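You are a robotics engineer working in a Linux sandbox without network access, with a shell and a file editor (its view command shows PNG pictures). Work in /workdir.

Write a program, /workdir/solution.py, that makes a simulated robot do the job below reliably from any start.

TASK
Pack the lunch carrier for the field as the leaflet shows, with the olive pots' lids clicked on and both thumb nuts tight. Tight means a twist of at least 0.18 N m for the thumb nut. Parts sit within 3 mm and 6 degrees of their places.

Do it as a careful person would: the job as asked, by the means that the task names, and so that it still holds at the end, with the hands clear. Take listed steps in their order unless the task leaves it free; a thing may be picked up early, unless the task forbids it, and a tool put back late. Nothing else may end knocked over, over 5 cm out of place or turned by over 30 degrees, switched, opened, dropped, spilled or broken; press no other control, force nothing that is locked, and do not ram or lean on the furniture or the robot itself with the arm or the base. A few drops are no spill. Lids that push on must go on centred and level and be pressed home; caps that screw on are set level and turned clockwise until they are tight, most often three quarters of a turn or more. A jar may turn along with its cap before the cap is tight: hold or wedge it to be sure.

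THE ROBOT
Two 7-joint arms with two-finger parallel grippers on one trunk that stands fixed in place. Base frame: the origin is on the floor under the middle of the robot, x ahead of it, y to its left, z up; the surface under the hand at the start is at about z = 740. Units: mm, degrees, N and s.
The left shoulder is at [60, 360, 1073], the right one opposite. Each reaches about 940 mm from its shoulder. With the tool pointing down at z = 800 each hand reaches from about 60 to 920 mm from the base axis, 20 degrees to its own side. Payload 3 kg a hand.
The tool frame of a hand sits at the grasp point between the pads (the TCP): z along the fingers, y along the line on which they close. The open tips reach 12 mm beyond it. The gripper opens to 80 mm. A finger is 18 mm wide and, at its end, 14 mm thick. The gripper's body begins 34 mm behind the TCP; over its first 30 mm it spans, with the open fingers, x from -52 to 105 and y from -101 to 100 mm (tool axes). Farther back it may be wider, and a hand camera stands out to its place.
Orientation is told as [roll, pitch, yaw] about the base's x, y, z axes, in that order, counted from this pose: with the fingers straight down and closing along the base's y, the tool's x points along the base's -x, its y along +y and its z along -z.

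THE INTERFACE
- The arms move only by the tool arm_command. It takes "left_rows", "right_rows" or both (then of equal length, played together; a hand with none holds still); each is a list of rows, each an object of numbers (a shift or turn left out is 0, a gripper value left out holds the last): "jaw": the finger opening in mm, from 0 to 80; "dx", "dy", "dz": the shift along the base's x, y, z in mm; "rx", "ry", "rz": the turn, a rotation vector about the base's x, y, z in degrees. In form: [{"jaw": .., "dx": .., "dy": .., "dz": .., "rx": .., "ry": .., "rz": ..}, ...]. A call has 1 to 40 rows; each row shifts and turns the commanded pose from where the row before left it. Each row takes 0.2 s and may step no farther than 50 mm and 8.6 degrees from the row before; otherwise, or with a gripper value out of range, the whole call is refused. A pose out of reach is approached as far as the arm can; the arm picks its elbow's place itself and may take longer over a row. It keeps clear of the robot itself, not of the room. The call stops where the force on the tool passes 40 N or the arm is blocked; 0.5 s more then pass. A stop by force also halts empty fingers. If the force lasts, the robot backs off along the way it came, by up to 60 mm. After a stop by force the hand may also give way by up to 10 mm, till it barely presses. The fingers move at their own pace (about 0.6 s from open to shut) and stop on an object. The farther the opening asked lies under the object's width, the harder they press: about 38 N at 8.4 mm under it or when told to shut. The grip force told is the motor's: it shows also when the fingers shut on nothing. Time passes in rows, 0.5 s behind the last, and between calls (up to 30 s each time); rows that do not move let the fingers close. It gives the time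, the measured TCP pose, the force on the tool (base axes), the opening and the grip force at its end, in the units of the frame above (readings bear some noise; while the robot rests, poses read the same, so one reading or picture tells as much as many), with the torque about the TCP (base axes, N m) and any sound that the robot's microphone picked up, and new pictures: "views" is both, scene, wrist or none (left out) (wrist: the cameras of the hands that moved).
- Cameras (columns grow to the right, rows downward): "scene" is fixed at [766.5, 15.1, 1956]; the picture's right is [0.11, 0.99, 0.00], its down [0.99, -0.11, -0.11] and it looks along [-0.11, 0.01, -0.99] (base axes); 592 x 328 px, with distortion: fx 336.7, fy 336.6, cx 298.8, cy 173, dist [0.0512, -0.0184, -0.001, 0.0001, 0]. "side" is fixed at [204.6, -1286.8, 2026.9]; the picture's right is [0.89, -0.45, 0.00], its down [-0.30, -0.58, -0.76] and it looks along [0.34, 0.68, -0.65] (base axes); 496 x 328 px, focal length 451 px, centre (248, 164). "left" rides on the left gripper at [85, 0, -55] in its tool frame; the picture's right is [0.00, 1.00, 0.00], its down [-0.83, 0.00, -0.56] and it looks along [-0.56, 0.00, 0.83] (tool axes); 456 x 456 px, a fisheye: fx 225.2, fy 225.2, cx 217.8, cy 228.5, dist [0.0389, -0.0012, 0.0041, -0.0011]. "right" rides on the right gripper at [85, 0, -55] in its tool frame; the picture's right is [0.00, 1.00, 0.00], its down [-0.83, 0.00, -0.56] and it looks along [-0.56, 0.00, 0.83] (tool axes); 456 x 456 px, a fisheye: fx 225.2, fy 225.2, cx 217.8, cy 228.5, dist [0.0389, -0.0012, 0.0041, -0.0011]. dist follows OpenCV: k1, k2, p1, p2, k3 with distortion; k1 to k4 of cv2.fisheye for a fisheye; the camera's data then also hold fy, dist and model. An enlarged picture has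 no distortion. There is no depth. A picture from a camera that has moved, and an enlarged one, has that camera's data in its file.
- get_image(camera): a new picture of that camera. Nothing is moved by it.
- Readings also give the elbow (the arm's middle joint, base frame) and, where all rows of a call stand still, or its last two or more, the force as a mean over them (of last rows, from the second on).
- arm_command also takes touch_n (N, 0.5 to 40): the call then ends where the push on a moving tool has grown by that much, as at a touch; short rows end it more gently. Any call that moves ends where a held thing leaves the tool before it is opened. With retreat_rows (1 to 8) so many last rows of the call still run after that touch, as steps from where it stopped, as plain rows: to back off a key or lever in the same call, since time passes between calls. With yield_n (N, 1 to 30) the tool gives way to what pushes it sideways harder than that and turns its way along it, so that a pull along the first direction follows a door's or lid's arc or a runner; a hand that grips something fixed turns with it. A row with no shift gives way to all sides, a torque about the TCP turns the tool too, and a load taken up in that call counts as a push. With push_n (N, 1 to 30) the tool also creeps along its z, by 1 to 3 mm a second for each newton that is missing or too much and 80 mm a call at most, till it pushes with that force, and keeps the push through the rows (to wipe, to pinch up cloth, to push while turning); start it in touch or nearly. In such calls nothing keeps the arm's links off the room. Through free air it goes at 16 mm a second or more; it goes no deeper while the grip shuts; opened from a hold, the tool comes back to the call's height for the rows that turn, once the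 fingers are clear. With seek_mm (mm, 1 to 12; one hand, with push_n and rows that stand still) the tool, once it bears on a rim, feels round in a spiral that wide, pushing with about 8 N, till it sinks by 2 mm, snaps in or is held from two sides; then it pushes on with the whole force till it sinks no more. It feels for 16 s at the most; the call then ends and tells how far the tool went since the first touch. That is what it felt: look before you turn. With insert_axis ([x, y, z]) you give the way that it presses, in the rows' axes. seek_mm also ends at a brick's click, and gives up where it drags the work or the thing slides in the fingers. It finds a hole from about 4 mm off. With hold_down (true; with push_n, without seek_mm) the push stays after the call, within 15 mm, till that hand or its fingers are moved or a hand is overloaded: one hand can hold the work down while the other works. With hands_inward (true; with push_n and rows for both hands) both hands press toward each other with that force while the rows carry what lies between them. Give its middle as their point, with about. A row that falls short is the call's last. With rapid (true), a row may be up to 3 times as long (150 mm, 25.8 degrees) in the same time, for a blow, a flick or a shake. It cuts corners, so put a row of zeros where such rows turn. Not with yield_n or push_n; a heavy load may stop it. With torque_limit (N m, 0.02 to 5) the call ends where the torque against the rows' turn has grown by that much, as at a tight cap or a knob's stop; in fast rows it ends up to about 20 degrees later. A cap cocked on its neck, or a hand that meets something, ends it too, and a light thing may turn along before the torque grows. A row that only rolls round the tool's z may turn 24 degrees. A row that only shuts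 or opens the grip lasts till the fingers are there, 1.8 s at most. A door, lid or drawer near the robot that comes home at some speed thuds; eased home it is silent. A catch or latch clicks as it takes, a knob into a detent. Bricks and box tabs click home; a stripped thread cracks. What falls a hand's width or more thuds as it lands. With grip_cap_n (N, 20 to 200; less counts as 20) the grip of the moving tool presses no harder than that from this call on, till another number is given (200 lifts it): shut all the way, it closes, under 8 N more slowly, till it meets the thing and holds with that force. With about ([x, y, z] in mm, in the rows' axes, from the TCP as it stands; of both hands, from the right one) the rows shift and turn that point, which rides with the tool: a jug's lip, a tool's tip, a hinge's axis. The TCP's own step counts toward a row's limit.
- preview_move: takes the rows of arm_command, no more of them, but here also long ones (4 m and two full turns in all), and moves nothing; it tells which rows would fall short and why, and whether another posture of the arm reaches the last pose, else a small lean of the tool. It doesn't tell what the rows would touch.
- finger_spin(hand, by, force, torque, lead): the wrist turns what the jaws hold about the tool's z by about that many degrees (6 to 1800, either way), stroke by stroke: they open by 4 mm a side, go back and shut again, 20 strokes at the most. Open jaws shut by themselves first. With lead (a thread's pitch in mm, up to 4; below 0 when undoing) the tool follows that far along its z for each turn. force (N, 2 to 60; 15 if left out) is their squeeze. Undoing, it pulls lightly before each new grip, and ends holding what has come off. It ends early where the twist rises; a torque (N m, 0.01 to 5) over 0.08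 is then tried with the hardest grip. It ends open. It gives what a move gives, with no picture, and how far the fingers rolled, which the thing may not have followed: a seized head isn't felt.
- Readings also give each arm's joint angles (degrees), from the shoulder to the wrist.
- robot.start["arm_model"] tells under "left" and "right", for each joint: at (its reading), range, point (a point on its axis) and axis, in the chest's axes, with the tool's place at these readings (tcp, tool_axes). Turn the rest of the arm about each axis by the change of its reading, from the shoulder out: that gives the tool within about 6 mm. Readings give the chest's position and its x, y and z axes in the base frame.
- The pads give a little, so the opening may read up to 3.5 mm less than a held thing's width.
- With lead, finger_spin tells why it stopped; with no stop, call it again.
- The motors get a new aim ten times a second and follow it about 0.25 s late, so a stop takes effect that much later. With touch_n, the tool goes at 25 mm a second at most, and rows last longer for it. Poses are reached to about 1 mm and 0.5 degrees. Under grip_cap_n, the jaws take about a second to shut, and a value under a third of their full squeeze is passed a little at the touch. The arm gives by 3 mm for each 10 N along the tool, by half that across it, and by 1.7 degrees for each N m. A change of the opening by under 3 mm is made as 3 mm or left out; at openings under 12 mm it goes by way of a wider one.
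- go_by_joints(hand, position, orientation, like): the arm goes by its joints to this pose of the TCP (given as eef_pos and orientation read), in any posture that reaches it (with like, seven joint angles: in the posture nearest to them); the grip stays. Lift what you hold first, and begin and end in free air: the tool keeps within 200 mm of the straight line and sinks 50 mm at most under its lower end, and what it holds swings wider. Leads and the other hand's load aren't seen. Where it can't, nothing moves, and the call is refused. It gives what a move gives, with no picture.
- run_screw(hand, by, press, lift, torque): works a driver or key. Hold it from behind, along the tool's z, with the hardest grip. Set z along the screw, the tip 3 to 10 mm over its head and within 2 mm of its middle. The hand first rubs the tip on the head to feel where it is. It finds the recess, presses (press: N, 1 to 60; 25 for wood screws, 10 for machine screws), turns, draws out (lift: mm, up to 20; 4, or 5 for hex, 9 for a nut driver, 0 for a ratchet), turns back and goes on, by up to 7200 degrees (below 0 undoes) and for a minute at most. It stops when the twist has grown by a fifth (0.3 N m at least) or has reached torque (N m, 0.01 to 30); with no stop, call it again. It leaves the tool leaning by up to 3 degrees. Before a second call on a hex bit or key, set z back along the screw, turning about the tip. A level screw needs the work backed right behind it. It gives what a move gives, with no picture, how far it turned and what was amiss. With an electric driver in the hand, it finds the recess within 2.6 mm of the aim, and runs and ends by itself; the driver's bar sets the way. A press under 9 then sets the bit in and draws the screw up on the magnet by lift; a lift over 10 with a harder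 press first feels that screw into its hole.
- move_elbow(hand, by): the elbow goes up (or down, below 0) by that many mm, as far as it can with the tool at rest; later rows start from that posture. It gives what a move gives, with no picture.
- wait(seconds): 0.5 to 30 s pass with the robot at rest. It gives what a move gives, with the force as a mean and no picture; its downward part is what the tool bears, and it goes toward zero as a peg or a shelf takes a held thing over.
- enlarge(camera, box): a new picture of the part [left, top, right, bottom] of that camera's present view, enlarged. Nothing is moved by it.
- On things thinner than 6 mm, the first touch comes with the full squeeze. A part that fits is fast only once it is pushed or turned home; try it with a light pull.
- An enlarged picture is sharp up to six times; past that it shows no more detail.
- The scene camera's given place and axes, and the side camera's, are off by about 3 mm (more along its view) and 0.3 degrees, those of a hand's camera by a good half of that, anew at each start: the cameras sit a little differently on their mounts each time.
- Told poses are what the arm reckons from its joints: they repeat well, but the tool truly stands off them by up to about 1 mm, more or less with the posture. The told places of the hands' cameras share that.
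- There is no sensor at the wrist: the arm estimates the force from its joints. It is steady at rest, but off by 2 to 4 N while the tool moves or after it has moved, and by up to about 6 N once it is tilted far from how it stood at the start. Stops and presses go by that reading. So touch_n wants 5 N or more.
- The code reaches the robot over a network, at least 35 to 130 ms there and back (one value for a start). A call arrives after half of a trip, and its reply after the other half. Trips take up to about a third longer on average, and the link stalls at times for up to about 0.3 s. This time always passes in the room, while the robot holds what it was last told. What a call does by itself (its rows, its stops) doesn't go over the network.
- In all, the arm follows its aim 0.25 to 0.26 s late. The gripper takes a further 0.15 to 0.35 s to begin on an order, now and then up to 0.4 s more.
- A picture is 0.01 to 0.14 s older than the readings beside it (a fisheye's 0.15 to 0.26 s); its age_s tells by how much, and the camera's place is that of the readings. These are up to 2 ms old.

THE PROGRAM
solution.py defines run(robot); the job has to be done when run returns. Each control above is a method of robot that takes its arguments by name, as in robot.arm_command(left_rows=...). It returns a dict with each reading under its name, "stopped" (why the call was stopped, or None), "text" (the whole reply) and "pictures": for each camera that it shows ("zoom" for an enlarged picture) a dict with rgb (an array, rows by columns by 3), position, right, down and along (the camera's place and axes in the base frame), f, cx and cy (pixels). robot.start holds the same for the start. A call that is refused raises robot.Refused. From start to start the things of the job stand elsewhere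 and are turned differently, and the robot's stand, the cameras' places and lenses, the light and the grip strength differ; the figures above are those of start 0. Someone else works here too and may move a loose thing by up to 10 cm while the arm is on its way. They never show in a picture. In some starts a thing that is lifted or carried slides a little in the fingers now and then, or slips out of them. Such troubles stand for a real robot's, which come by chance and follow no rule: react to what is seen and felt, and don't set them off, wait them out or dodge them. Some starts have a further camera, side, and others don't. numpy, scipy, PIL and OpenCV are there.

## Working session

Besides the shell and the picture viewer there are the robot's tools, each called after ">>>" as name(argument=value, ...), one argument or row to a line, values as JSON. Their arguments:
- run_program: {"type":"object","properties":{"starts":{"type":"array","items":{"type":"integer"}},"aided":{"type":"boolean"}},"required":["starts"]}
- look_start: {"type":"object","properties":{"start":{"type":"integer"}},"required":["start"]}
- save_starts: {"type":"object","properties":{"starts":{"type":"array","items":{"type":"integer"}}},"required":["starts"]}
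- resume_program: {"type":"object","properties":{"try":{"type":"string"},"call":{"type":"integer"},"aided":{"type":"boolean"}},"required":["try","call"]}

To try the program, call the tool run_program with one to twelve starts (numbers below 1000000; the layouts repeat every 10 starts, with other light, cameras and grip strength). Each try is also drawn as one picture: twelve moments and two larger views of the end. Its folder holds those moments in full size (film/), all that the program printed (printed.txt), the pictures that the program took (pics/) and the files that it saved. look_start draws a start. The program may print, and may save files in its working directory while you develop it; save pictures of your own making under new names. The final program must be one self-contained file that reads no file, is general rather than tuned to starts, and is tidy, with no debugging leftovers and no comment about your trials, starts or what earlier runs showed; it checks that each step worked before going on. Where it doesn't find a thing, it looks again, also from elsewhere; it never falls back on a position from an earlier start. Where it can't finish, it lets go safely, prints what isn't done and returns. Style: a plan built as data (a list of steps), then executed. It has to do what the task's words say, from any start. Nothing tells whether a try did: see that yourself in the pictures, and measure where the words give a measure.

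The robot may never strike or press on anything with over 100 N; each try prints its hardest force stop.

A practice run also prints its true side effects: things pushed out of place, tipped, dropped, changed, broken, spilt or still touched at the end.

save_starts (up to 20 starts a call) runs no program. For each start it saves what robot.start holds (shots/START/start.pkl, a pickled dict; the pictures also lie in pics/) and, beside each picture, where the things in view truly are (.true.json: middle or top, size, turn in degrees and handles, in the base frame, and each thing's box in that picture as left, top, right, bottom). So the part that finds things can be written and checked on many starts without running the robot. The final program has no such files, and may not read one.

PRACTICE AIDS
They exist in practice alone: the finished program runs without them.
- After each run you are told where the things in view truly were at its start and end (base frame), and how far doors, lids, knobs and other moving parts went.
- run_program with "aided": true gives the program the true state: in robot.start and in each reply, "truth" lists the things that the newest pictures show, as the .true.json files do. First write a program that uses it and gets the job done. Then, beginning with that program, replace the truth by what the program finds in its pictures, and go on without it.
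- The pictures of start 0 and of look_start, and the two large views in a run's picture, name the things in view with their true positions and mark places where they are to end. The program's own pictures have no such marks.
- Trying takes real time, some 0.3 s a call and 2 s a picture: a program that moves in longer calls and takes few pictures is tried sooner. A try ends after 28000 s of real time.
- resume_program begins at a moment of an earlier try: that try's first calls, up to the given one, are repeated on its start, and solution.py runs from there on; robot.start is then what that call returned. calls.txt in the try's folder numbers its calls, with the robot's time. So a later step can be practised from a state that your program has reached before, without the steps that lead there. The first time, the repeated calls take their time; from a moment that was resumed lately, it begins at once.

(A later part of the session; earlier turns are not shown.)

```bash
cd /workdir && ls src dev tmp | head -100 && wc -l src/*.py solution.py && cat tmp/tum_cfg.py && cat dev/build.sh
```

```text
dev:
aid.py
base0.py
base1.py
build.sh
cal0.py
catches.py
core1.py
crop.py
data.py
debug.py
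drops.py
fake.py
fit.py
gather.py
geo.py
geo2.py
inject.py
lg.sh
losses.py
mont.py
prog.py
raw.py
resume.py
see.py
show.py
slides.py
spins.py
sub.py
t.py
tl.sh
tq.py
tumble.py
tx.py
util.py
vis.py

src:
a_geometry.py
b_parts.py
c_seeing.py
d_arm.py
e_packer.py

tmp:
a.png
b.png
base.py
c.png
c.py
cal51.py
cal51b.py
cal51c.py
calsim.py
f.py
fh.py
gbase.py
h.py
ih.py
inj_cfg.py
leaf.py
log.pkl
m.png
m_any.png
m_any2.png
m_cw+any.png
m_cw.png
m_mix.png
mk.py
mounts.pkl
nutturn.py
o1.txt
p.py
reach.py
resume_state.py
s.py
s2.py
s3.py
s4.py
scenes.png
seek.py
seek2.py
short.py
sol_028.py
sol_038.py
spots.pkl
src_024
src_028
src_032
src_034
src_037
src_043
src_044
src_050
t.py
t1.py
t2.py
t3.py
t4.py
t5.py
   101 src/a_geometry.py
   215 src/b_parts.py
   178 src/c_seeing.py
   264 src/d_arm.py
   679 src/e_packer.py
  1437 solution.py
  2874 total

SALT = 0
CHANCE = {'pepper': 0.6, 'olive pot': 1}
TILT = (45, 65)
PLAN[:] = PLAN[:12]
#!/bin/sh
cd /workdir
cat src/a_geometry.py src/b_parts.py src/c_seeing.py src/d_arm.py src/e_packer.py > dev/prog.py
cat dev/prog.py "$@" > solution.py
python3 -m py_compile solution.py && wc -l solution.py
```

```bash
cd /workdir && cat src/a_geometry.py src/b_parts.py
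```

```text
"""Packs the lunch carrier as its leaflet shows.

Lengths are in mm, angles in degrees. A pose is a 4x4 matrix in the base frame. A part's own frame
sits in the middle of its foot, with x along its ears or its bar.

The hand cameras find the parts by colour and measure them by their outlines. The arms lower
everything by touch, and each step is looked over before the next begins.
"""
import itertools
from contextlib import suppress
from dataclasses import dataclass, replace

import cv2
import numpy as np
from numpy.linalg import inv, multi_dot, norm
from scipy.ndimage import gaussian_filter1d, maximum_filter1d
from scipy.optimize import least_squares
from scipy.spatial.transform import Rotation


class Trouble(Exception):
    """Something did not go as expected; the step may be tried again."""


class OutOfReach(Trouble):
    """The arm was not moved, as it could not have got there."""


# ---------------------------------------------------------------------------------------- geometry

UP = np.array([0.0, 0.0, 1.0])
TABLE = 740.0


def unit(angle):
    angle = np.radians(angle)
    return np.stack([np.cos(angle), np.sin(angle), 0 * angle], -1)


def bearing(v):
    return np.degrees(np.arctan2(v[..., 1], v[..., 0]))


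def wrap(angle, period=360):
    return (angle + period / 2) % period - period / 2


def pose(shift=(0, 0, 0), turn=(0, 0, 0)):
    """The pose (or poses) with this position and rotation vector."""
    shift, turn = np.broadcast_arrays(np.asarray(shift, float), np.asarray(turn, float))
    result = np.zeros(shift.shape[:-1] + (4, 4))
    result[..., :3, :3] = Rotation.from_rotvec(turn.copy(), degrees=True).as_matrix()
    result[..., :3, 3] = shift
    result[..., 3, 3] = 1
    return result


def upright(position, yaw=0.0):
    return pose(position, np.multiply.outer(yaw, UP))


def hand_pose(position, yaw, pitch=0.0, roll=0.0):
    """A tool pose from the angles in which the robot tells it."""
    return upright(position, yaw) @ pose(turn=(0, pitch, 0)) @ pose(turn=(roll, 0, 0)) @ pose(turn=(0, 180, 0))


def origin(frame):
    return frame[..., :3, 3]


def rotation_vector(frame):
    return Rotation.from_matrix(frame[:3, :3]).as_rotvec(degrees=True)


def carried(frame, points):
    """Points given in a frame, in the axes that the frame is given in."""
    return np.asarray(points, float) @ frame[:3, :3].T + origin(frame)


def raised(frame, by):
    return pose(by * UP) @ frame


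def at_height(frame, z):
    return raised(frame, z - origin(frame)[2])


def apart(a, b):
    """The distance between points as seen from above."""
    return norm(np.asarray(a)[..., :2] - np.asarray(b)[..., :2], axis=-1)


def rings(*circles, x=0.0):
    """Points on level circles (radius, height) round an upright axis through (x, 0)."""
    return np.concatenate([r * unit(np.linspace(0, 360, int(24 + 2.5 * r), endpoint=False)) + [x, 0, h]
                           for r, h in circles])


def lattice(*axes):
    return np.array(list(itertools.product(*axes)), float)


# ------------------------------------------------------------------------------------------- parts

FINGERTIP = 12.0        # beyond the TCP
STUD_OFFSET = 79.0      # from the carrier's middle to either rod
STUD_HEIGHT = 190.0
NUT_SEAT = 186.5        # where a nut rests before it is turned
THREAD = 0.8            # its pitch
TIN_RADIUS = 65.3
LEANS = (0, -5, 5, -10, 10, -15, 15, -22, 22, -28, 28)     # of the hand, to make room for it


@dataclass(frozen=True, eq=False)
class Kind:
    """What is known of a kind of part: its shape, its looks and how it is held."""
    name: str
    radius: float           # of its footprint
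    body: np.ndarray        # points that the hand has to keep clear of
    marks: tuple            # for spotting: (height, least score, [(colour, region, weight)])
    outline: list           # for measuring: [(shade that is stronger inside, samples, points of a convex shape)]
    grips: list = ()        # [(cost, the tool's pose in the part's frame)]
    jaws: tuple = ()        # opening to approach with, to ask for, to read when held, to let go with
    squeeze: float = 20     # N
    play: float = 3.2       # by how much the opening may read otherwise when held
    fold: int = 72          # in how many turns about its axis it looks the same
    least_fit: float = 0.33
    tipped: np.ndarray = None   # if it has fallen over: its pose past the balance, from which it settles the right way up

    @property
    def eared(self):
        """Whether it spans both rods."""
        return self.fold <= 2 and self.body[:, 0].max() > 60

    @property
    def freedom(self):
        """What is to be measured of it when it stands on a level: x and y, and the yaw if that counts."""
        return (0, 1, 5) if self.fold <= 2 else (0, 1)

    @property
    def height(self):
        return self.body[:, 2].max()


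def band(inner, outer):
    return lambda x, y: (np.hypot(x, y) >= inner) & (np.hypot(x, y) <= outer)


def strip(inner, outer, low, high):
    return lambda x, y: (abs(x) >= inner) & (abs(x) <= outer) & (y >= low) & (y <= high)


def laid(attitude, outline):
    return [(shade, count, carried(attitude, points)) for shade, count, points in outline]


def lean_cost(angle):
    return 0.04 * abs(angle) + (angle / 21) ** 4


def round_grips(tip, offsets=(0,)):
    """Grips across a round part with the fingertips at this height, leaning and off-centre."""
    grips = []
    for pitch, offset in itertools.product(LEANS, offsets):
        cos, sin, _ = unit(pitch)
        grips.append((lean_cost(pitch) + 0.15 * abs(offset), hand_pose((6 * sin - offset, 0, tip + FINGERTIP * cos), 0, pitch)))
    return grips


def cramped_grips(tip, *yaws):
    """The same at several yaws, the first being square to the part, for places where room counts for more than ease."""
    return [(cost / 3 + 0.03 * abs(yaw - yaws[0]), upright(0 * UP, yaw) @ grip)
            for yaw in yaws for cost, grip in round_grips(tip, (0, -4, 4, -8, 8))]


def tin(name, marks, shade, **more):
    """A tin is pinched by its wall: best upright with the camera over the nearer ear, else leaning, for more reach."""
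    def pinch(angle, side, pitch):
        return hand_pose(63.5 * unit(angle) + 48 * UP, angle + 90 * side, pitch)

    ears = [edge for x in (-STUD_OFFSET, STUD_OFFSET)
            for edge in (("cool", 24, rings((10.8, 45.5), x=x)), ("warm", 24, rings((5.4, 45.5), x=x)))]
    grips = [(0.1 * abs(abs(angle - 90) - 23), pinch(angle, np.sign(90 - angle), 0)) for angle in (55, 67, 113, 125)]
    grips += [(3.5 + 0.06 * abs(pitch), pinch(90 + angle, side, pitch))
              for angle, side, pitch in lattice((-66, -45, -23, 23, 45, 66), (-1, 1), (0, -15, 15, -28, 28, 40))]
    return Kind(name, TIN_RADIUS, rings(*lattice([61.5], np.arange(26, 55, 4)), (66, 54), (65, 30), (65, 10)), marks,
                [(shade, 120, rings((65.1, 53), (64, 0)))] + ears, grips, (20, 0, 4.5, 14), 200, fold=2, **more)


def fallen(kind, tilt, height, turn, tipped_height, outline=None, **changes):
    """A round part that rests tilted toward x, with its middle at a height, and is to be turned back by so much."""
    attitude = pose(height * UP, (0, tilt, 0)) @ pose(-kind.outline[0][2][:, 2].max() / 2 * UP)
    grips = [(0, hand_pose((height + 3) * UP, 180, -turn / 3)), (1, hand_pose((height + 3) * UP, 0, 2 * turn / 3))]
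    return replace(kind, body=rings((kind.radius + 1, height), (0.8 * kind.radius, 2 * height)),
                   outline=laid(attitude, outline or kind.outline), grips=grips, fold=72 if tilt == 180 else 1,
                   jaws=(*kind.jaws[:3], kind.jaws[3] + 4),
                   tipped=pose(tipped_height * UP, (0, -turn, 0)) @ pose(-height * UP), **changes)


FRAME = Kind("frame", 64, rings((64, 4)),
             (4, 0.66, [("pale", band(0, 60), 0.5), ("pale", band(0, 10), 0.5), ("pale", band(68, 76), -1)]),
             [("cool", 120, rings((64.2, 4), (64.2, 0)))]
             + [("cool", 40, lattice((58 * side, 90.5 * side), (-12, 12), [4])) for side in (-1, 1)],
             fold=2, least_fit=0.42)
RED_TIN = tin("red tin", (45, 0.5, [("red", band(0, 62), 1), ("red", band(72, 80), -1)]), "red", least_fit=0.22)
BLUE_TIN = tin("blue tin", (45, 0.5, [("blue", band(0, 62), 1), ("blue", band(72, 80), -1)]), "cool")
CREAM_TIN = tin("cream tin", (50, 0.55, [("pale", band(54, 64), 0.6), ("pale", band(0, 20), 0.4), ("pale", band(72, 80), -1)]),
                "cool", least_fit=0.31)
PEPPER = Kind("pepper", 20.5, rings((18.5, 36), (20.5, 26), (20.5, 15)),
              (32, 0.4, [("yellow", band(15, 20), 1), ("yellow", band(0, 9), -0.7), ("yellow", band(25, 29), -0.7)]),
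              [("green", 100, rings((12.4, 0), (19.6, 8), (20.4, 26), (16, 37))), ("red", 50, rings((13.6, 37)))],
              round_grips(21, (0, -4, 4)), (55, 30, 38.5, 43))
POT = Kind("olive pot", 24, rings((24, 28), (24, 15)),
           (26, 0.55, [("cool", band(0, 22), 0.6), ("dark", band(0, 20), 0.4), ("cool", band(28, 34), -1)]),
           [("light", 80, rings((23.8, 28))), ("dark", 80, rings((22.4, 28)))],
           round_grips(20, (0, -6, 6)), (62, 39, 47, 51), least_fit=0.36)
POT_LID = Kind("pot lid", 27, rings((27.3, 10), (27.3, 3)),
               (8, 0.55, [("green", band(0, 26), 1), ("green", band(31, 35), -0.7)]),
               [("green", 100, rings((26.6, 9.5), (26.6, 0)))],
               round_grips(3.5, (0, -6, 6)), (68, 46, 54, 58), least_fit=0.4)
BREAD = Kind("bread", 53, rings((53, 12), (46, 23), (36, 23)),
             (18, 0.43, [("crust", band(32, 49), 1), ("crust", band(0, 20), -0.7), ("crust", band(58, 64), -0.7)]),
             [("crust", 120, rings((51.5, 12), (48, 20), (48, 4))), ("hole", 80, rings((28, 12)))],
             round_grips(7), (12, 29, 25, 15), least_fit=0.19)
COVER = Kind("carrier lid", 66, np.concatenate([rings((66, 9)), rings((12.5, 22))]),
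             (12, 0.7, [("pale", band(25, 62), 0.6), ("dark", band(0, 9), 0.4), ("pale", band(70, 78), -1)]),
             [("light", 120, rings((65.1, 6))), ("dark", 60, rings((12.8, 21), (12.8, 10)))],
             round_grips(12), (40, 16, 25.5, 31), least_fit=0.45)
BAR = lattice(np.arange(-91, 92, 7), (-12, 12), (0, 4))
WOOD = np.concatenate([7 * unit(np.arange(0, 360, 30))[:, [2, 0, 1]] + [x, 0, 34.5] for x in (-27, -9, 9, 27)])
HANDLE = Kind("handle", 12, np.concatenate([BAR, WOOD, lattice((-41, 41), [0], (15, 30))]),
              (5, 0.6, [("cool", strip(45, 90, -11, 11), 1), ("cool", strip(0, 100, 16, 24), -0.6),
                        ("cool", strip(0, 100, -24, -16), -0.6), ("cool", strip(94, 100, -16, 16), -0.1)]),
              [("cool", 160, BAR)] + [("warm", 16, rings((2.9, 4), x=x)) for x in (-STUD_OFFSET, STUD_OFFSET)],
              [(lean_cost(roll) + 0.1 * abs(x), hand_pose((x, 0, 34), 0, 0, roll) @ pose(-4 * UP))
               for roll in LEANS for x in (0, -10, 10, -19, 19)],
              (34, 0, 14, 30), 200, fold=2, least_fit=0.35)
NUT = Kind("thumb nut", 13, rings((13, 13)),
           (11, 0.5, [("yellow", band(4, 12), 1), ("yellow", band(17, 23), -1.5), ("dark", band(4, 12), -0.3)]),
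           [("yellow", 80, rings((12.5, 13), (12.5, 0))), ("dark", 30, rings((2.55, 13)))],
           round_grips(4), (40, 0, 25, 32), 25, least_fit=0.36)
KINDS = (FRAME, RED_TIN, BLUE_TIN, CREAM_TIN, PEPPER, POT, POT_LID, BREAD, COVER, HANDLE, NUT)

# The same parts as they may lie after a fall.
LEANING_PEPPER = fallen(PEPPER, 50, 22.7, 50, 19, least_fit=0.2)
LYING_PEPPER = fallen(PEPPER, 89, 20, 68, 22, least_fit=0.2)
UPTURNED_PEPPER = fallen(PEPPER, 180, 19, 68, 22, least_fit=0.2)
LYING_POT = fallen(POT, 90, 24, 50, 26, [(None, 100, rings((24, 0), (24, 28))), ("black", 50, rings((22.4, 28)))],
                   least_fit=0.25)
UPTURNED_POT = fallen(POT, 180, 14, 78, 26, [(shade, 50, rings((23.3, 0))) for shade in ("light", "cool", None)], least_fit=0.3)
ON_SIDE = pose((0, 34.2, 11.8), (98, 0, 0))
FALLEN_HANDLE = replace(
    HANDLE, radius=38, body=carried(ON_SIDE, np.concatenate([BAR, WOOD])), fold=1, least_fit=0.48,
    marks=(10, 0.77, [("dark", strip(0, 24, -4, 4), 0.54), ("dark", strip(0, 24, -22, -14), -0.54),
                      ("cool", strip(0, 86, 30, 34), 0.46), ("cool", strip(50, 86, 0, 16), -0.46)]),
    outline=laid(ON_SIDE, [("cool", 120, BAR[BAR[:, 1] > 0]), ("dark", 80, WOOD)]),
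    grips=[(0.1 * abs(x), hand_pose((x, 0, 14), yaw)) for yaw in (0, 180) for x in (0, -12, 12)],
    jaws=(22, 0, 14, 30), tipped=pose((0, 0, 52), (-55, 0, 0)))
FALLEN = (LEANING_PEPPER, LYING_PEPPER, UPTURNED_PEPPER, LYING_POT, UPTURNED_POT, FALLEN_HANDLE)

# From afar, a tumbled pepper or pot is only a patch of colour.
PATCHES = (replace(PEPPER, marks=(22, 0.6, [("yellow", band(0, 18), 1), ("yellow", band(27, 31), -0.7)])),
           replace(POT, marks=(36, 0.55, [("pale", band(0, 14), 1), ("cool", band(28, 34), -1),
                                          *((colour, band(0, 14), -1) for colour in ("green", "blue", "yellow", "crust"))])))

# Other ways to hold parts, which are only good for getting them out of a tight spot.
MAKESHIFTS = {
    HANDLE: [replace(HANDLE, grips=[(1, hand_pose((19, 0, 34), yaw, pitch, roll) @ pose(-4 * UP))
                                    for yaw, pitch, roll in lattice((0, 180), (-28, 28), (-22, 0, 22))]),
             replace(HANDLE, grips=[(1, hand_pose((78, 0, 1), yaw, pitch) @ pose((9 * np.sign(pitch), 0, -FINGERTIP)))
                                    for yaw, pitch in lattice((0, 180), (-28, -15, 0, 15, 28, 42))], jaws=(34, 0, 24, 30))],
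    LYING_POT: [replace(LYING_POT, tipped=None, fold=2, grips=cramped_grips(34, 90, 75, 105, 65, 115), jaws=(44, 19, 27.5, 42)),
                replace(LYING_POT, tipped=None, fold=2, grips=cramped_grips(19, 0, -12, 12))],
    **dict.fromkeys((POT, UPTURNED_POT), [replace(POT, grips=cramped_grips(20, 0))]),
    **dict.fromkeys((PEPPER, LEANING_PEPPER, LYING_PEPPER, UPTURNED_PEPPER), [replace(PEPPER, grips=cramped_grips(20, 0), play=5)]),
}

# From above, a stud's tip is a grey disc in a faintly beige chamfer on the grey shoulder of its rod.
STUD = Kind("stud", 4.5, rings(*lattice([4.5], np.arange(10, 191, 9))), (),
            [(shade, 40, rings((1.48, STUD_HEIGHT))) for shade in ("grey", None)]
            + [(shade, 40, rings((2.5, STUD_HEIGHT - 1))) for shade in ("beige", None)], least_fit=0.32)


@dataclass(eq=False)
class Thing:
    kind: Kind
    pose: np.ndarray

    @property
    def place(self):
        return origin(self.pose)

    @property
    def on_table(self):
        return self.place[2] < TABLE + 2

    @property
    def opening(self):
        """Of the jaws that come for it: wide on the table, narrow in the carrier."""
        return self.kind.jaws[0 if self.on_table else 3]

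    def body(self):
        return carried(self.pose, self.kind.body)

    def footprint(self):
        points = level_grid(self.place, 96, 6).reshape(-1, 3)
        return points[self.room(points) < 3]

    def room(self, points):
        """How far these points lie outside its footprint, ears and bar included."""
        local = carried(inv(self.pose), points)[..., :2]
        room = norm(local, axis=-1) - self.kind.radius
        if self.kind.eared:
            room = np.minimum(room, np.hypot(np.maximum(abs(local[..., 0]) - STUD_OFFSET, 0), local[..., 1]) - 13)
        return room
```

```bash
cd /workdir && cat src/c_seeing.py src/d_arm.py
```

```text
# ------------------------------------------------------------------------------------------ seeing

SHADES = {
    "light": lambda light, rg, gb: light,
    "dark": lambda light, rg, gb: -light,
    "black": lambda light, rg, gb: np.exp(10 - 3 * light),
    "red": lambda light, rg, gb: rg,
    "yellow": lambda light, rg, gb: gb,
    "green": lambda light, rg, gb: np.minimum(-rg, gb),
    "warm": lambda light, rg, gb: rg + gb,
    "cool": lambda light, rg, gb: -rg - gb,
    "beige": lambda light, rg, gb: 3 * (rg + gb),
    "grey": lambda light, rg, gb: -3 * (rg + gb),
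    "crust": lambda light, rg, gb: light + gb,
    "hole": lambda light, rg, gb: -light - gb,
}


def camera_pose(data):
    frame = pose(data["position"])
    frame[:3, :3] = Rotation.from_matrix(np.transpose([data[k] for k in ("right", "down", "along")])).as_matrix()
    return frame


class Picture:
    """A hand camera's picture with the pose that it was taken from."""

    def __init__(self, data, camera):
        self.data, self.camera, self.eye = data, camera, origin(camera)
        self.fisheye = data.get("model") == "fisheye"
        red, green, blue = np.log(cv2.GaussianBlur(data["rgb"].astype(np.float32), (0, 0), 0.6) + 6).transpose(2, 0, 1)
        self.tone = np.dstack([(red + green + blue) / 3, red - green, green - blue])

    def project(self, points):
        data = self.data
        local = carried(inv(self.camera), points)
        if self.fisheye:
            radius = norm(local[..., :2], axis=-1) + 1e-9
            angle = np.arctan2(radius, local[..., 2])
            scale = angle * np.polyval([*data["dist"][::-1], 1], angle ** 2) / radius
        else:
            scale = 1 / np.maximum(local[..., 2], 1)
        return local[..., :2] * scale[..., None] * [data["f"], data.get("fy", data["f"])] + [data["cx"], data["cy"]]

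    def shows(self, points):
        pixels, size = self.project(points), np.array(self.tone.shape[1::-1])
        inside = ((pixels > 4) & (pixels < size - 5)).all(-1)
        return inside & (norm(pixels - size / 2, axis=-1) < 0.52 * size[0]) if self.fisheye else inside

    def tones(self, points):
        """Log brightness, red over green and green over blue, where a 2D array of points is seen."""
        pixels = self.project(points).astype(np.float32)
        return cv2.remap(self.tone, pixels, None, cv2.INTER_LINEAR).transpose(2, 0, 1)

    def contrast(self, shade, points, outward):
        """From -1 to 1: how much stronger the shade is inside these edge points than outside.

        Without a shade: how much more the picture changes across the edge than along it.
        """
        inner, outer = self.tones(points - outward), self.tones(points + outward)
        if shade is None:
            along = np.cross(points - self.eye, outward) / norm(points - self.eye, axis=-1, keepdims=True)
            across, along = norm(inner - outer, axis=0), norm(self.tones(points - along) - self.tones(points + along), axis=0)
            return (across - along) / (across + along + 0.05)
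        step = SHADES[shade](*inner) - SHADES[shade](*outer)
        return step / (abs(step) + 0.1)


def ramp(x, low, high):
    return np.clip((x - low) / (high - low), 0, 1)


def colours(picture, points, wood):
    """How well each colour, as it differs from the table's wood, matches what is seen at these points."""
    light, rg, gb = picture.tones(points) - wood[:, None, None]
    cool = ramp(-rg - gb, 0.1, 0.25) * ramp(-gb, 0.02, 0.1)
    rough = cv2.blur(abs(light - cv2.blur(light, (3, 3))), (3, 3))
    return {"red": ramp(rg, 0.3, 0.55), "blue": ramp(-rg, 0.2, 0.35) * ramp(-gb, 0.3, 0.45),
            "green": ramp(-rg, 0.22, 0.32) * ramp(gb, -0.2, -0.1), "yellow": ramp(gb - rg, 0.08, 0.22),
            "cool": cool, "pale": cool * ramp(light, -0.6, -0.3), "dark": ramp(-light, 0.15, 0.45),
            "crust": ramp(rough, 0.008, 0.02) * ramp(cv2.blur(rg + gb, (3, 3)), -0.05, 0.08)}


def level_grid(middle, half, cell=2.0):
    steps = np.arange(-half, half + 1, cell)
    return lattice(steps, steps, [0]).reshape(len(steps), -1, 3) + middle


def wood_tone(picture):
    """The commonest tone of the table, in the part of the picture that the gripper doesn't fill."""
    points = level_grid((760, picture.eye[1], TABLE), 200, 8)
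    clear = picture.shows(points) & (picture.project(points)[..., 1] < 0.65 * len(picture.tone))
    return np.median(picture.tones(points)[:, clear], axis=1)


def ear_yaw(picture, wood, middle):
    """The direction in which metal stands out on both sides of a rim round this middle."""
    yaws = np.arange(0, 180, 2.0)
    ears = colours(picture, middle + unit(yaws)[:, None] * np.r_[-88:-73, 74:89][:, None], wood)["pale"]
    return yaws[gaussian_filter1d(ears.mean(1), 2.5, mode="wrap").argmax()]


def spot(picture, wood, kind, middle, reach):
    """(score, thing) for all that looks like this kind and stands within reach of the middle, on its level."""
    height, least, marks = kind.marks
    cells = level_grid(middle + height * UP, reach + 100)
    seen = colours(picture, cells, wood)
    offsets = level_grid(0, 100)
    yaws = [0.0] if kind.radius > 60 or not kind.eared else np.arange(0, 360 / kind.fold, 5)

    def mean(colour, mask):
        return cv2.filter2D(seen[colour], -1, mask.astype(np.float32) / mask.sum())

    scores = np.array([sum(weight * mean(colour, region(offsets @ unit(yaw), offsets @ unit(yaw + 90)))
                           for colour, region, weight in marks) for yaw in yaws])
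    score = scores.max(0)
    found = []
    for i, j in np.argwhere((score == cv2.dilate(score, np.ones((13, 13)))) & (score > least) & (apart(cells, middle) < reach)):
        yaw = ear_yaw(picture, wood, cells[i, j]) if kind.eared and len(yaws) == 1 else yaws[scores[:, i, j].argmax()]
        found.append((score[i, j], Thing(kind, upright(cells[i, j] - height * UP, yaw))))
    return found


def silhouette(points, eye, count):
    """Evenly spaced points on the outline of a convex shape as the eye sees it, with their outward normals."""
    middle = points.mean(0)
    rays = points - eye
    flat = rays @ np.linalg.svd([middle - eye])[2][1:].T / (rays @ (middle - eye))[:, None] * norm(middle - eye) ** 2
    corners = points[cv2.convexHull(flat.astype(np.float32), returnPoints=False)[:, 0]]
    sides = np.roll(corners, -1, 0) - corners
    ends = np.cumsum(norm(sides, axis=1))
    spaced = (np.arange(count) + 0.5) / count * ends[-1]
    i = np.searchsorted(ends, spaced)
    along = sides[i] / norm(sides[i], axis=1, keepdims=True)
    edge = corners[i] + sides[i] - along * (ends[i] - spaced)[:, None]
    normal = np.cross(along, edge - eye)
    return edge, normal / norm(normal, axis=1, keepdims=True) * np.sign(((edge - middle) * normal).sum(1, keepdims=True))


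def fit(pictures, outline, guess, reach, free=(0, 1), axes=None):
    """The pose near the guess at which an outline matches the pictures best, and how well (0 to 1).

    free lists what may change, of the shifts (0 to 2) and turns (3 to 5) in the given axes (the part's own
    if left out). A search over a grid comes first, then least squares on the nearest edges.
    """
    axes = guess if axes is None else axes
    size = max(norm(carried(inv(axes) @ guess, points), axis=1).max() for _, _, points in outline)
    twists = np.diag([1, 1, 1] + [1 / size] * 3)[list(free)]
    middle = carried(guess, outline[0][2].mean(0))
    pixel = 1 / norm(np.diff(pictures[0].project([middle, middle + pictures[0].camera[:3, 0]]), axis=0))
    steps = np.linspace(-1, 1, int(2500 ** (1 / len(free))) | 1)
    for span in (reach, reach / 4, 0, 0, 0):
        edges = []
        for picture, (shade, count, points) in itertools.product(pictures, outline):
            edge, normal = silhouette(carried(guess, points), picture.eye, count // 2 if span else count)
            local = carried(inv(axes), edge)
            motion = (twists[:, None, :3] + np.cross(twists[:, None, 3:], local)) @ axes[:3, :3].T
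            edges.append((picture, shade, edge, normal, motion))
        if span:
            trials = span * lattice(*[steps] * len(free))
            width = max(0.7 * span * (steps[1] - steps[0]), 1.5 * pixel)
            score = sum((picture.contrast(shade, edge + np.tensordot(trials, motion, 1), width * normal)
                         * picture.shows(edge)).sum(1) for picture, shade, edge, normal, motion in edges)
            change = trials[np.argmax(score - 0.1 * norm(trials, axis=1) / span)]
        else:
            offsets = np.linspace(-1, 1, 61) * max(min(1.2, 0.1 * np.ptp(outline[0][2][:, 0])), 3 * pixel)
            strength = np.hstack([picture.contrast(shade, edge + offsets[:, None, None] * normal, 1.5 * pixel * normal)
                                  for picture, shade, edge, normal, _ in edges])
            strength = gaussian_filter1d(strength, 0.7 * pixel / (offsets[1] - offsets[0]), axis=0)
            shown = np.concatenate([picture.shows(edge) for picture, _, edge, _, _ in edges])
            miss = offsets[strength.argmax(0)]
            weight = shown * strength.max(0).clip(0) * (1 - (miss / offsets[-1]) ** 2)
            lever = np.hstack([(motion * normal).sum(-1) for *_, normal, motion in edges]) * weight
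            change = np.linalg.solve(lever @ lever.T + 0.3 * np.eye(len(free)), lever @ (weight * miss))
        twist = change @ twists
        guess = axes @ pose(twist[:3], np.degrees(twist[3:])) @ inv(axes) @ guess
    return guess, weight.sum() / max(shown.sum(), len(shown) / 3)

# -------------------------------------------------------------------------------------------- arms

EASY_POSTURE = [0, 15, 0, 100, 0, 65, 0]


def box_distance(*excess):
    excess = np.stack(np.broadcast_arrays(*excess))
    return norm(np.maximum(excess, 0), axis=0) + np.minimum(excess.max(0), 0)


class Arm:
    """One arm with its gripper and camera."""

    def __init__(self, robot, side):
        self.robot, self.side, self.sign = robot, side, 1 if side == "left" else -1
        self.model = robot.start["arm_model"][side]
        self.pivots = np.add(self.model["point"], robot.start["chest position"])
        self.shoulder = self.pivots[0]
        self.held = None            # the kind of part in the fingers
        self.grip = None            # the tool's pose in that part's frame, while it is carried
        self.mount = pose()         # how the camera sits off its told pose
        self.zeros = np.zeros(7)    # how the joints stand off their readings
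        self.sounds = ""
        self.floor = TABLE + STUD_HEIGHT + 16   # fingertips and whatever they hold travel above this
        self.read(robot.start)
        self.lens = robot.start["pictures"][side]
        self.lens_on_tool = inv(self.pose) @ camera_pose(self.lens)

    def read(self, reply):
        self.joints = np.array(reply[f"{self.side}_joint angles"])
        self.error = self.misreckoning(self.joints, self.zeros)
        self.pose = self.error @ hand_pose(reply[f"{self.side}_eef_pos"], *reply[f"{self.side}_orientation"][::-1])
        self.gap = reply[f"{self.side}_finger_gap"]
        self.force = np.array(reply[f"{self.side}_wrist_force"])
        self.torque = reply[f"{self.side}_ft_torque"][2]
        self.sounds += " ".join(line for line in reply["text"].splitlines() if line.startswith("heard"))
        return reply

    def misreckoning(self, joints, zeros):
        """The motion from the tool's told pose to its true one, if the joints stand off their readings by so much."""
        told, true = (multi_dot(pose(self.pivots, self.model["axis"] * (angles - self.model["at"])[:, None]) @ pose(-self.pivots))
                      for angles in (joints, joints + zeros))
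        return true @ inv(told)

    def calibrate(self, sightings, point):
        """Finds the camera's mount and the joints' zeros from (joints, picture, point as seen in it) of one fixed point."""
        def misses(values):
            shift, turn, offset, zeros = np.split(values, (3, 6, 9))
            result = []
            for joints, picture, seen in sightings:
                camera = self.misreckoning(joints, zeros) @ camera_pose(picture.data) @ pose(shift, turn)
                ray, local = carried(inv(picture.camera), seen), carried(inv(camera), point + offset)
                result.append(local[:2] - ray[:2] / ray[2] * local[2])
            return np.ravel(result)

        spread = np.repeat([1.5, 0.2, 20, 1, 0.12], [3, 3, 2, 1, 7])
        values = least_squares(lambda v: np.r_[misses(v) / 0.2, v / spread], 0 * spread).x
        if abs(misses(values)).max() > 1:
            raise Trouble("the views of the stud don't agree")
        self.mount, self.zeros = pose(values[:3], values[3:6]), values[9:]

    @property
    def place(self):
        return origin(self.pose)

    def twist(self, tool):
        """How far the wrist's last joint is from the middle of its range."""
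        return wrap(bearing(tool[..., :3, 1]) - 90 - bearing(origin(tool) - self.shoulder) + 45 * self.sign)

    def slack(self, tool):
        """How much reach the arm has to spare."""
        axis = tool[..., :3, 2]
        to_wrist = origin(tool) - 207 * axis - self.shoulder
        along = (to_wrist * axis).sum(-1)
        return 719.4 - np.hypot(along, np.sqrt((to_wrist ** 2).sum(-1) - along ** 2) - 88)

    def reaches(self, tool, spare=6):
        """Whether arm and wrist allow a pose; a hand that leans far uses up some of the wrist's range."""
        return (self.slack(tool) > spare) & (abs(self.twist(tool)) < np.minimum(150, -172 * tool[..., 2, 2]))

    def serves(self, places, margin=0.0):
        """Whether these places are within easy reach, and not far into the other arm's side."""
        return (apart(places, self.shoulder) < 770 + margin) & (places[..., 1] * self.sign > -130 - margin)

    def clearance(self, tool, gap, points):
        """The least distance of these points from fingers, gripper body, camera and wrist."""
        x, y, z = carried(inv(tool), points).T
        flare = ramp(-z, 5, 22)
        return np.min([
            box_distance(abs(x) - 9 - 1.5 * flare, np.maximum(gap / 2 - abs(y), abs(y) - gap / 2 - 14 - 11.5 * flare), z - FINGERTIP),
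            box_distance(abs(x) - 20 - 12 * ramp(-z, 34, 74), abs(y) - 101, z + 34),
            box_distance(abs(x + 40) - 12, abs(y) - 18, z + 43),
            box_distance(abs(x - 60) - 45, abs(y) - 13, z + 48),
            box_distance(np.hypot(x, y) - 46, z + 106),
            box_distance(abs(x) - 35, abs(y - 45 * self.sign) - 47, z + 108)], initial=99)

    def command(self, rows, **options):
        """Plays rows, as many as there are; tells whether a touch ended them."""
        for first in range(0, len(rows), 40):
            reply = self.read(self.robot.arm_command(**{f"{self.side}_rows": rows[first:first + 40]}, **options))
            if self.held and (not self.holds(self.held) or "left the tool" in (reply["stopped"] or "")):
                lost, self.held, self.grip = self.held, None, None
                raise Trouble(f"the {lost.name} has left the fingers")
            if reply["stopped"] and "touch_n" not in options:
                raise Trouble(reply["stopped"])
            if reply["stopped"]:
                return True
        return False

    def holds(self, kind):
        return abs(self.gap - kind.jaws[2]) < kind.play

    def jaw(self, opening, **options):
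        self.command([{"jaw": float(opening)}], **options)

    def shift(self, by, step=10.0, **options):
        count = int(np.ceil(norm(by) / step))
        return self.command([dict(zip(("dx", "dy", "dz"), map(float, np.divide(by, count))))] * count, **options)

    def spin(self, by, torque):
        """Grips, turns clockwise in one stroke and opens; tells whether the twist rose to this torque."""
        stopped = self.read(self.robot.finger_spin(hand=self.side, by=by, force=15, torque=torque, lead=THREAD))["stopped"]
        if stopped and "twist" not in stopped:
            raise Trouble(stopped)
        return bool(stopped)

    def try_torque(self):
        """Grips hard and turns a little clockwise; gives the torque held, by which the reading drops as the jaws open."""
        opening = self.gap
        self.jaw(0, grip_cap_n=200)
        self.command([{"rz": -1.0}] * 8)
        loaded = self.torque
        self.jaw(opening)
        return loaded - self.torque

    def angles(self, tool):
        """Yaw, pitch and roll, the yaw taken within the wrist's range."""
        angles = Rotation.from_matrix((tool @ pose(turn=(0, 180, 0)))[:3, :3]).as_euler("ZYX", degrees=True)
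        middle = bearing(origin(tool) - self.shoulder) - 45 * self.sign
        return np.r_[wrap(angles[0] - middle) + middle, angles[1:]]

    def path(self, goals, step):
        """The poses that lead from the present one through these, as straight as the arm's reach allows."""
        path = [self.pose]
        for goal in goals:
            start, end = (np.r_[origin(tool), self.angles(tool)] for tool in (path[-1], goal))
            count = int(norm((end - start) / np.repeat([step, 7.5], 3))) + 1
            path += [self.drawn_in(hand_pose(p[:3], *p[3:])) for p in np.linspace(start, end, count + 1)[1:]]
        return path

    def go(self, *goals, step=40.0, rest=2, **options):
        """Moves through poses, and rests at the last for some rows."""
        path = self.path(goals, step)
        rows = [dict(zip(("dx", "dy", "dz", "rx", "ry", "rz"), map(float, np.r_[origin(b) - origin(a), rotation_vector(b @ inv(a))])))
                for a, b in zip(path, path[1:])]
        touched = self.command(rows + [{"dx": 0.0}] * rest, **options)
        if not touched and max(self.off(path[-1])) > 6:
            raise Trouble(f"the {self.side} arm doesn't reach {origin(goals[-1]).round()}")
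        return touched

    def off(self, goal):
        """By how many mm and degrees the tool is off a pose."""
        return norm(origin(goal) - self.place), norm(rotation_vector(inv(self.pose) @ goal))

    def settle(self, goal):
        """Takes out what is left of the error after a move."""
        for _ in range(3):
            if max(np.divide(self.off(goal), (0.5, 0.35))) > 1:
                self.go(goal, step=5)

    def overhead(self, tool, grip=None):
        """The pose (or poses) at travel height over this one."""
        grip = self.grip if grip is None else grip
        top = tool.copy()
        top[..., 2, 3] = np.maximum(top[..., 2, 3], self.floor + (FINGERTIP if grip is None else max(FINGERTIP, grip[2, 3])))
        return top

    def drawn_in(self, tool):
        return pose(unit(bearing(self.shoulder - origin(tool))) * max(0, 3 - self.slack(tool))) @ tool

    def rise(self):
        top = self.overhead(self.pose)
        if origin(top)[2] - self.place[2] > 70:
            self.shift(50 * UP)
        if origin(top)[2] - self.place[2] > 3:
            self.go(top, step=30, rest=1)

    def travel(self, goal):
        """Goes up, and across to above the goal."""
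        self.rise()
        self.go(self.overhead(goal))

    def descend(self, goal):
        """Comes down through what should be free air."""
        for _ in range(2):
            if not self.go(goal, step=5, touch_n=7):
                return
            self.shift(4 * UP)
        raise Trouble("something is in the way")

    def lower(self, height, beyond):
        """Feels its way down over this height and a little beyond, slowly at first and at last."""
        levels = np.minimum.accumulate([height, max(height - 24, 8), 8, -beyond])
        for drop, step in zip(-np.diff(levels), (1.5, 5, 1)):
            if drop > 0.2 and self.shift(-drop * UP, step, touch_n=5):
                return

    def park(self):
        """Takes the arm out of the other's way, with its shoulder unwound so that the elbow points up."""
        rest = [670, 480 * self.sign, 1060]
        if norm(rest - self.place) > 20:
            self.travel(hand_pose(rest, 0))
        if abs(self.joints[2]) > 25:
            with suppress(self.robot.Refused):
                self.read(self.robot.go_by_joints(hand=self.side, position=rest, orientation=[0, 0, 0], like=EASY_POSTURE))

    def view(self, point, distance, yaw=None, pitches=(0, 15, 30)):
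        """Brings the camera straight over a point, turned as near to the yaw as the arm allows."""
        yaw = self.angles(self.pose)[0] if yaw is None else yaw
        yaws = np.arange(0, 360, 5.0)
        for pitch in pitches:
            tools = hand_pose((0, 0, 0), yaws, pitch)
            tools[:, :3, 3] = point + distance * UP - origin(tools @ self.lens_on_tool)
            tools = self.overhead(tools)
            possible = self.reaches(tools, 10)
            if possible.any():
                self.rise()
                return self.go(tools[possible][abs(wrap(yaws[possible] - yaw)).argmin()], rest=3)
        raise OutOfReach(f"the {self.side} camera can't get over {np.round(point)}")

    def photo(self, point=None, radius=0.0):
        """A picture from where the arm rests: the whole view, or enlarged round a point."""
        if point is not None:
            expected = Picture(self.lens, self.pose @ self.lens_on_tool)
            half = max(38, radius * self.lens["f"] / norm(point - expected.eye))
            if half < 130:
                size = np.array(expected.tone.shape[1::-1])
                middle = np.clip(expected.project(point), half, size - half)
                box = [int(edge) for edge in np.r_[middle - half, middle + half]]
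                data = self.robot.enlarge(camera=self.side, box=box)["pictures"]["zoom"]
                return Picture(data, self.error @ camera_pose(data) @ self.mount)
        data = self.robot.get_image(camera=self.side)["pictures"][self.side]
        return Picture(data, self.error @ camera_pose(data) @ self.mount)

    def photos_round(self, point, radius):
        """Pictures of a point from four sides, which together tell heights and which way a thing faces."""
        distance = max(130, 2.2 * radius, self.floor + 70 - point[2])
        pictures = []
        for yaw in np.array([-135, -45, 45, 135]) * self.sign:
            with suppress(OutOfReach):
                self.view(point - 0.36 * distance * unit(yaw), distance, yaw)
                pictures.append(self.photo(point, radius))
        return pictures

    def measure(self, kind, guess, reach, free=None, edges=None, rigour=1.0):
        """A part's pose by its outline (or the first few edges of it) in a close picture; None if it isn't there."""
        outline = kind.outline[:edges]
        points = carried(guess, np.concatenate([points for _, _, points in outline]))
        middle = (points.min(0) + points.max(0)) / 2
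        picture = self.photo(middle, norm(points - middle, axis=1).max() + reach + 3)
        found, score = fit([picture], outline, guess, reach, free or kind.freedom)
        return found if score > rigour * kind.least_fit else None
```

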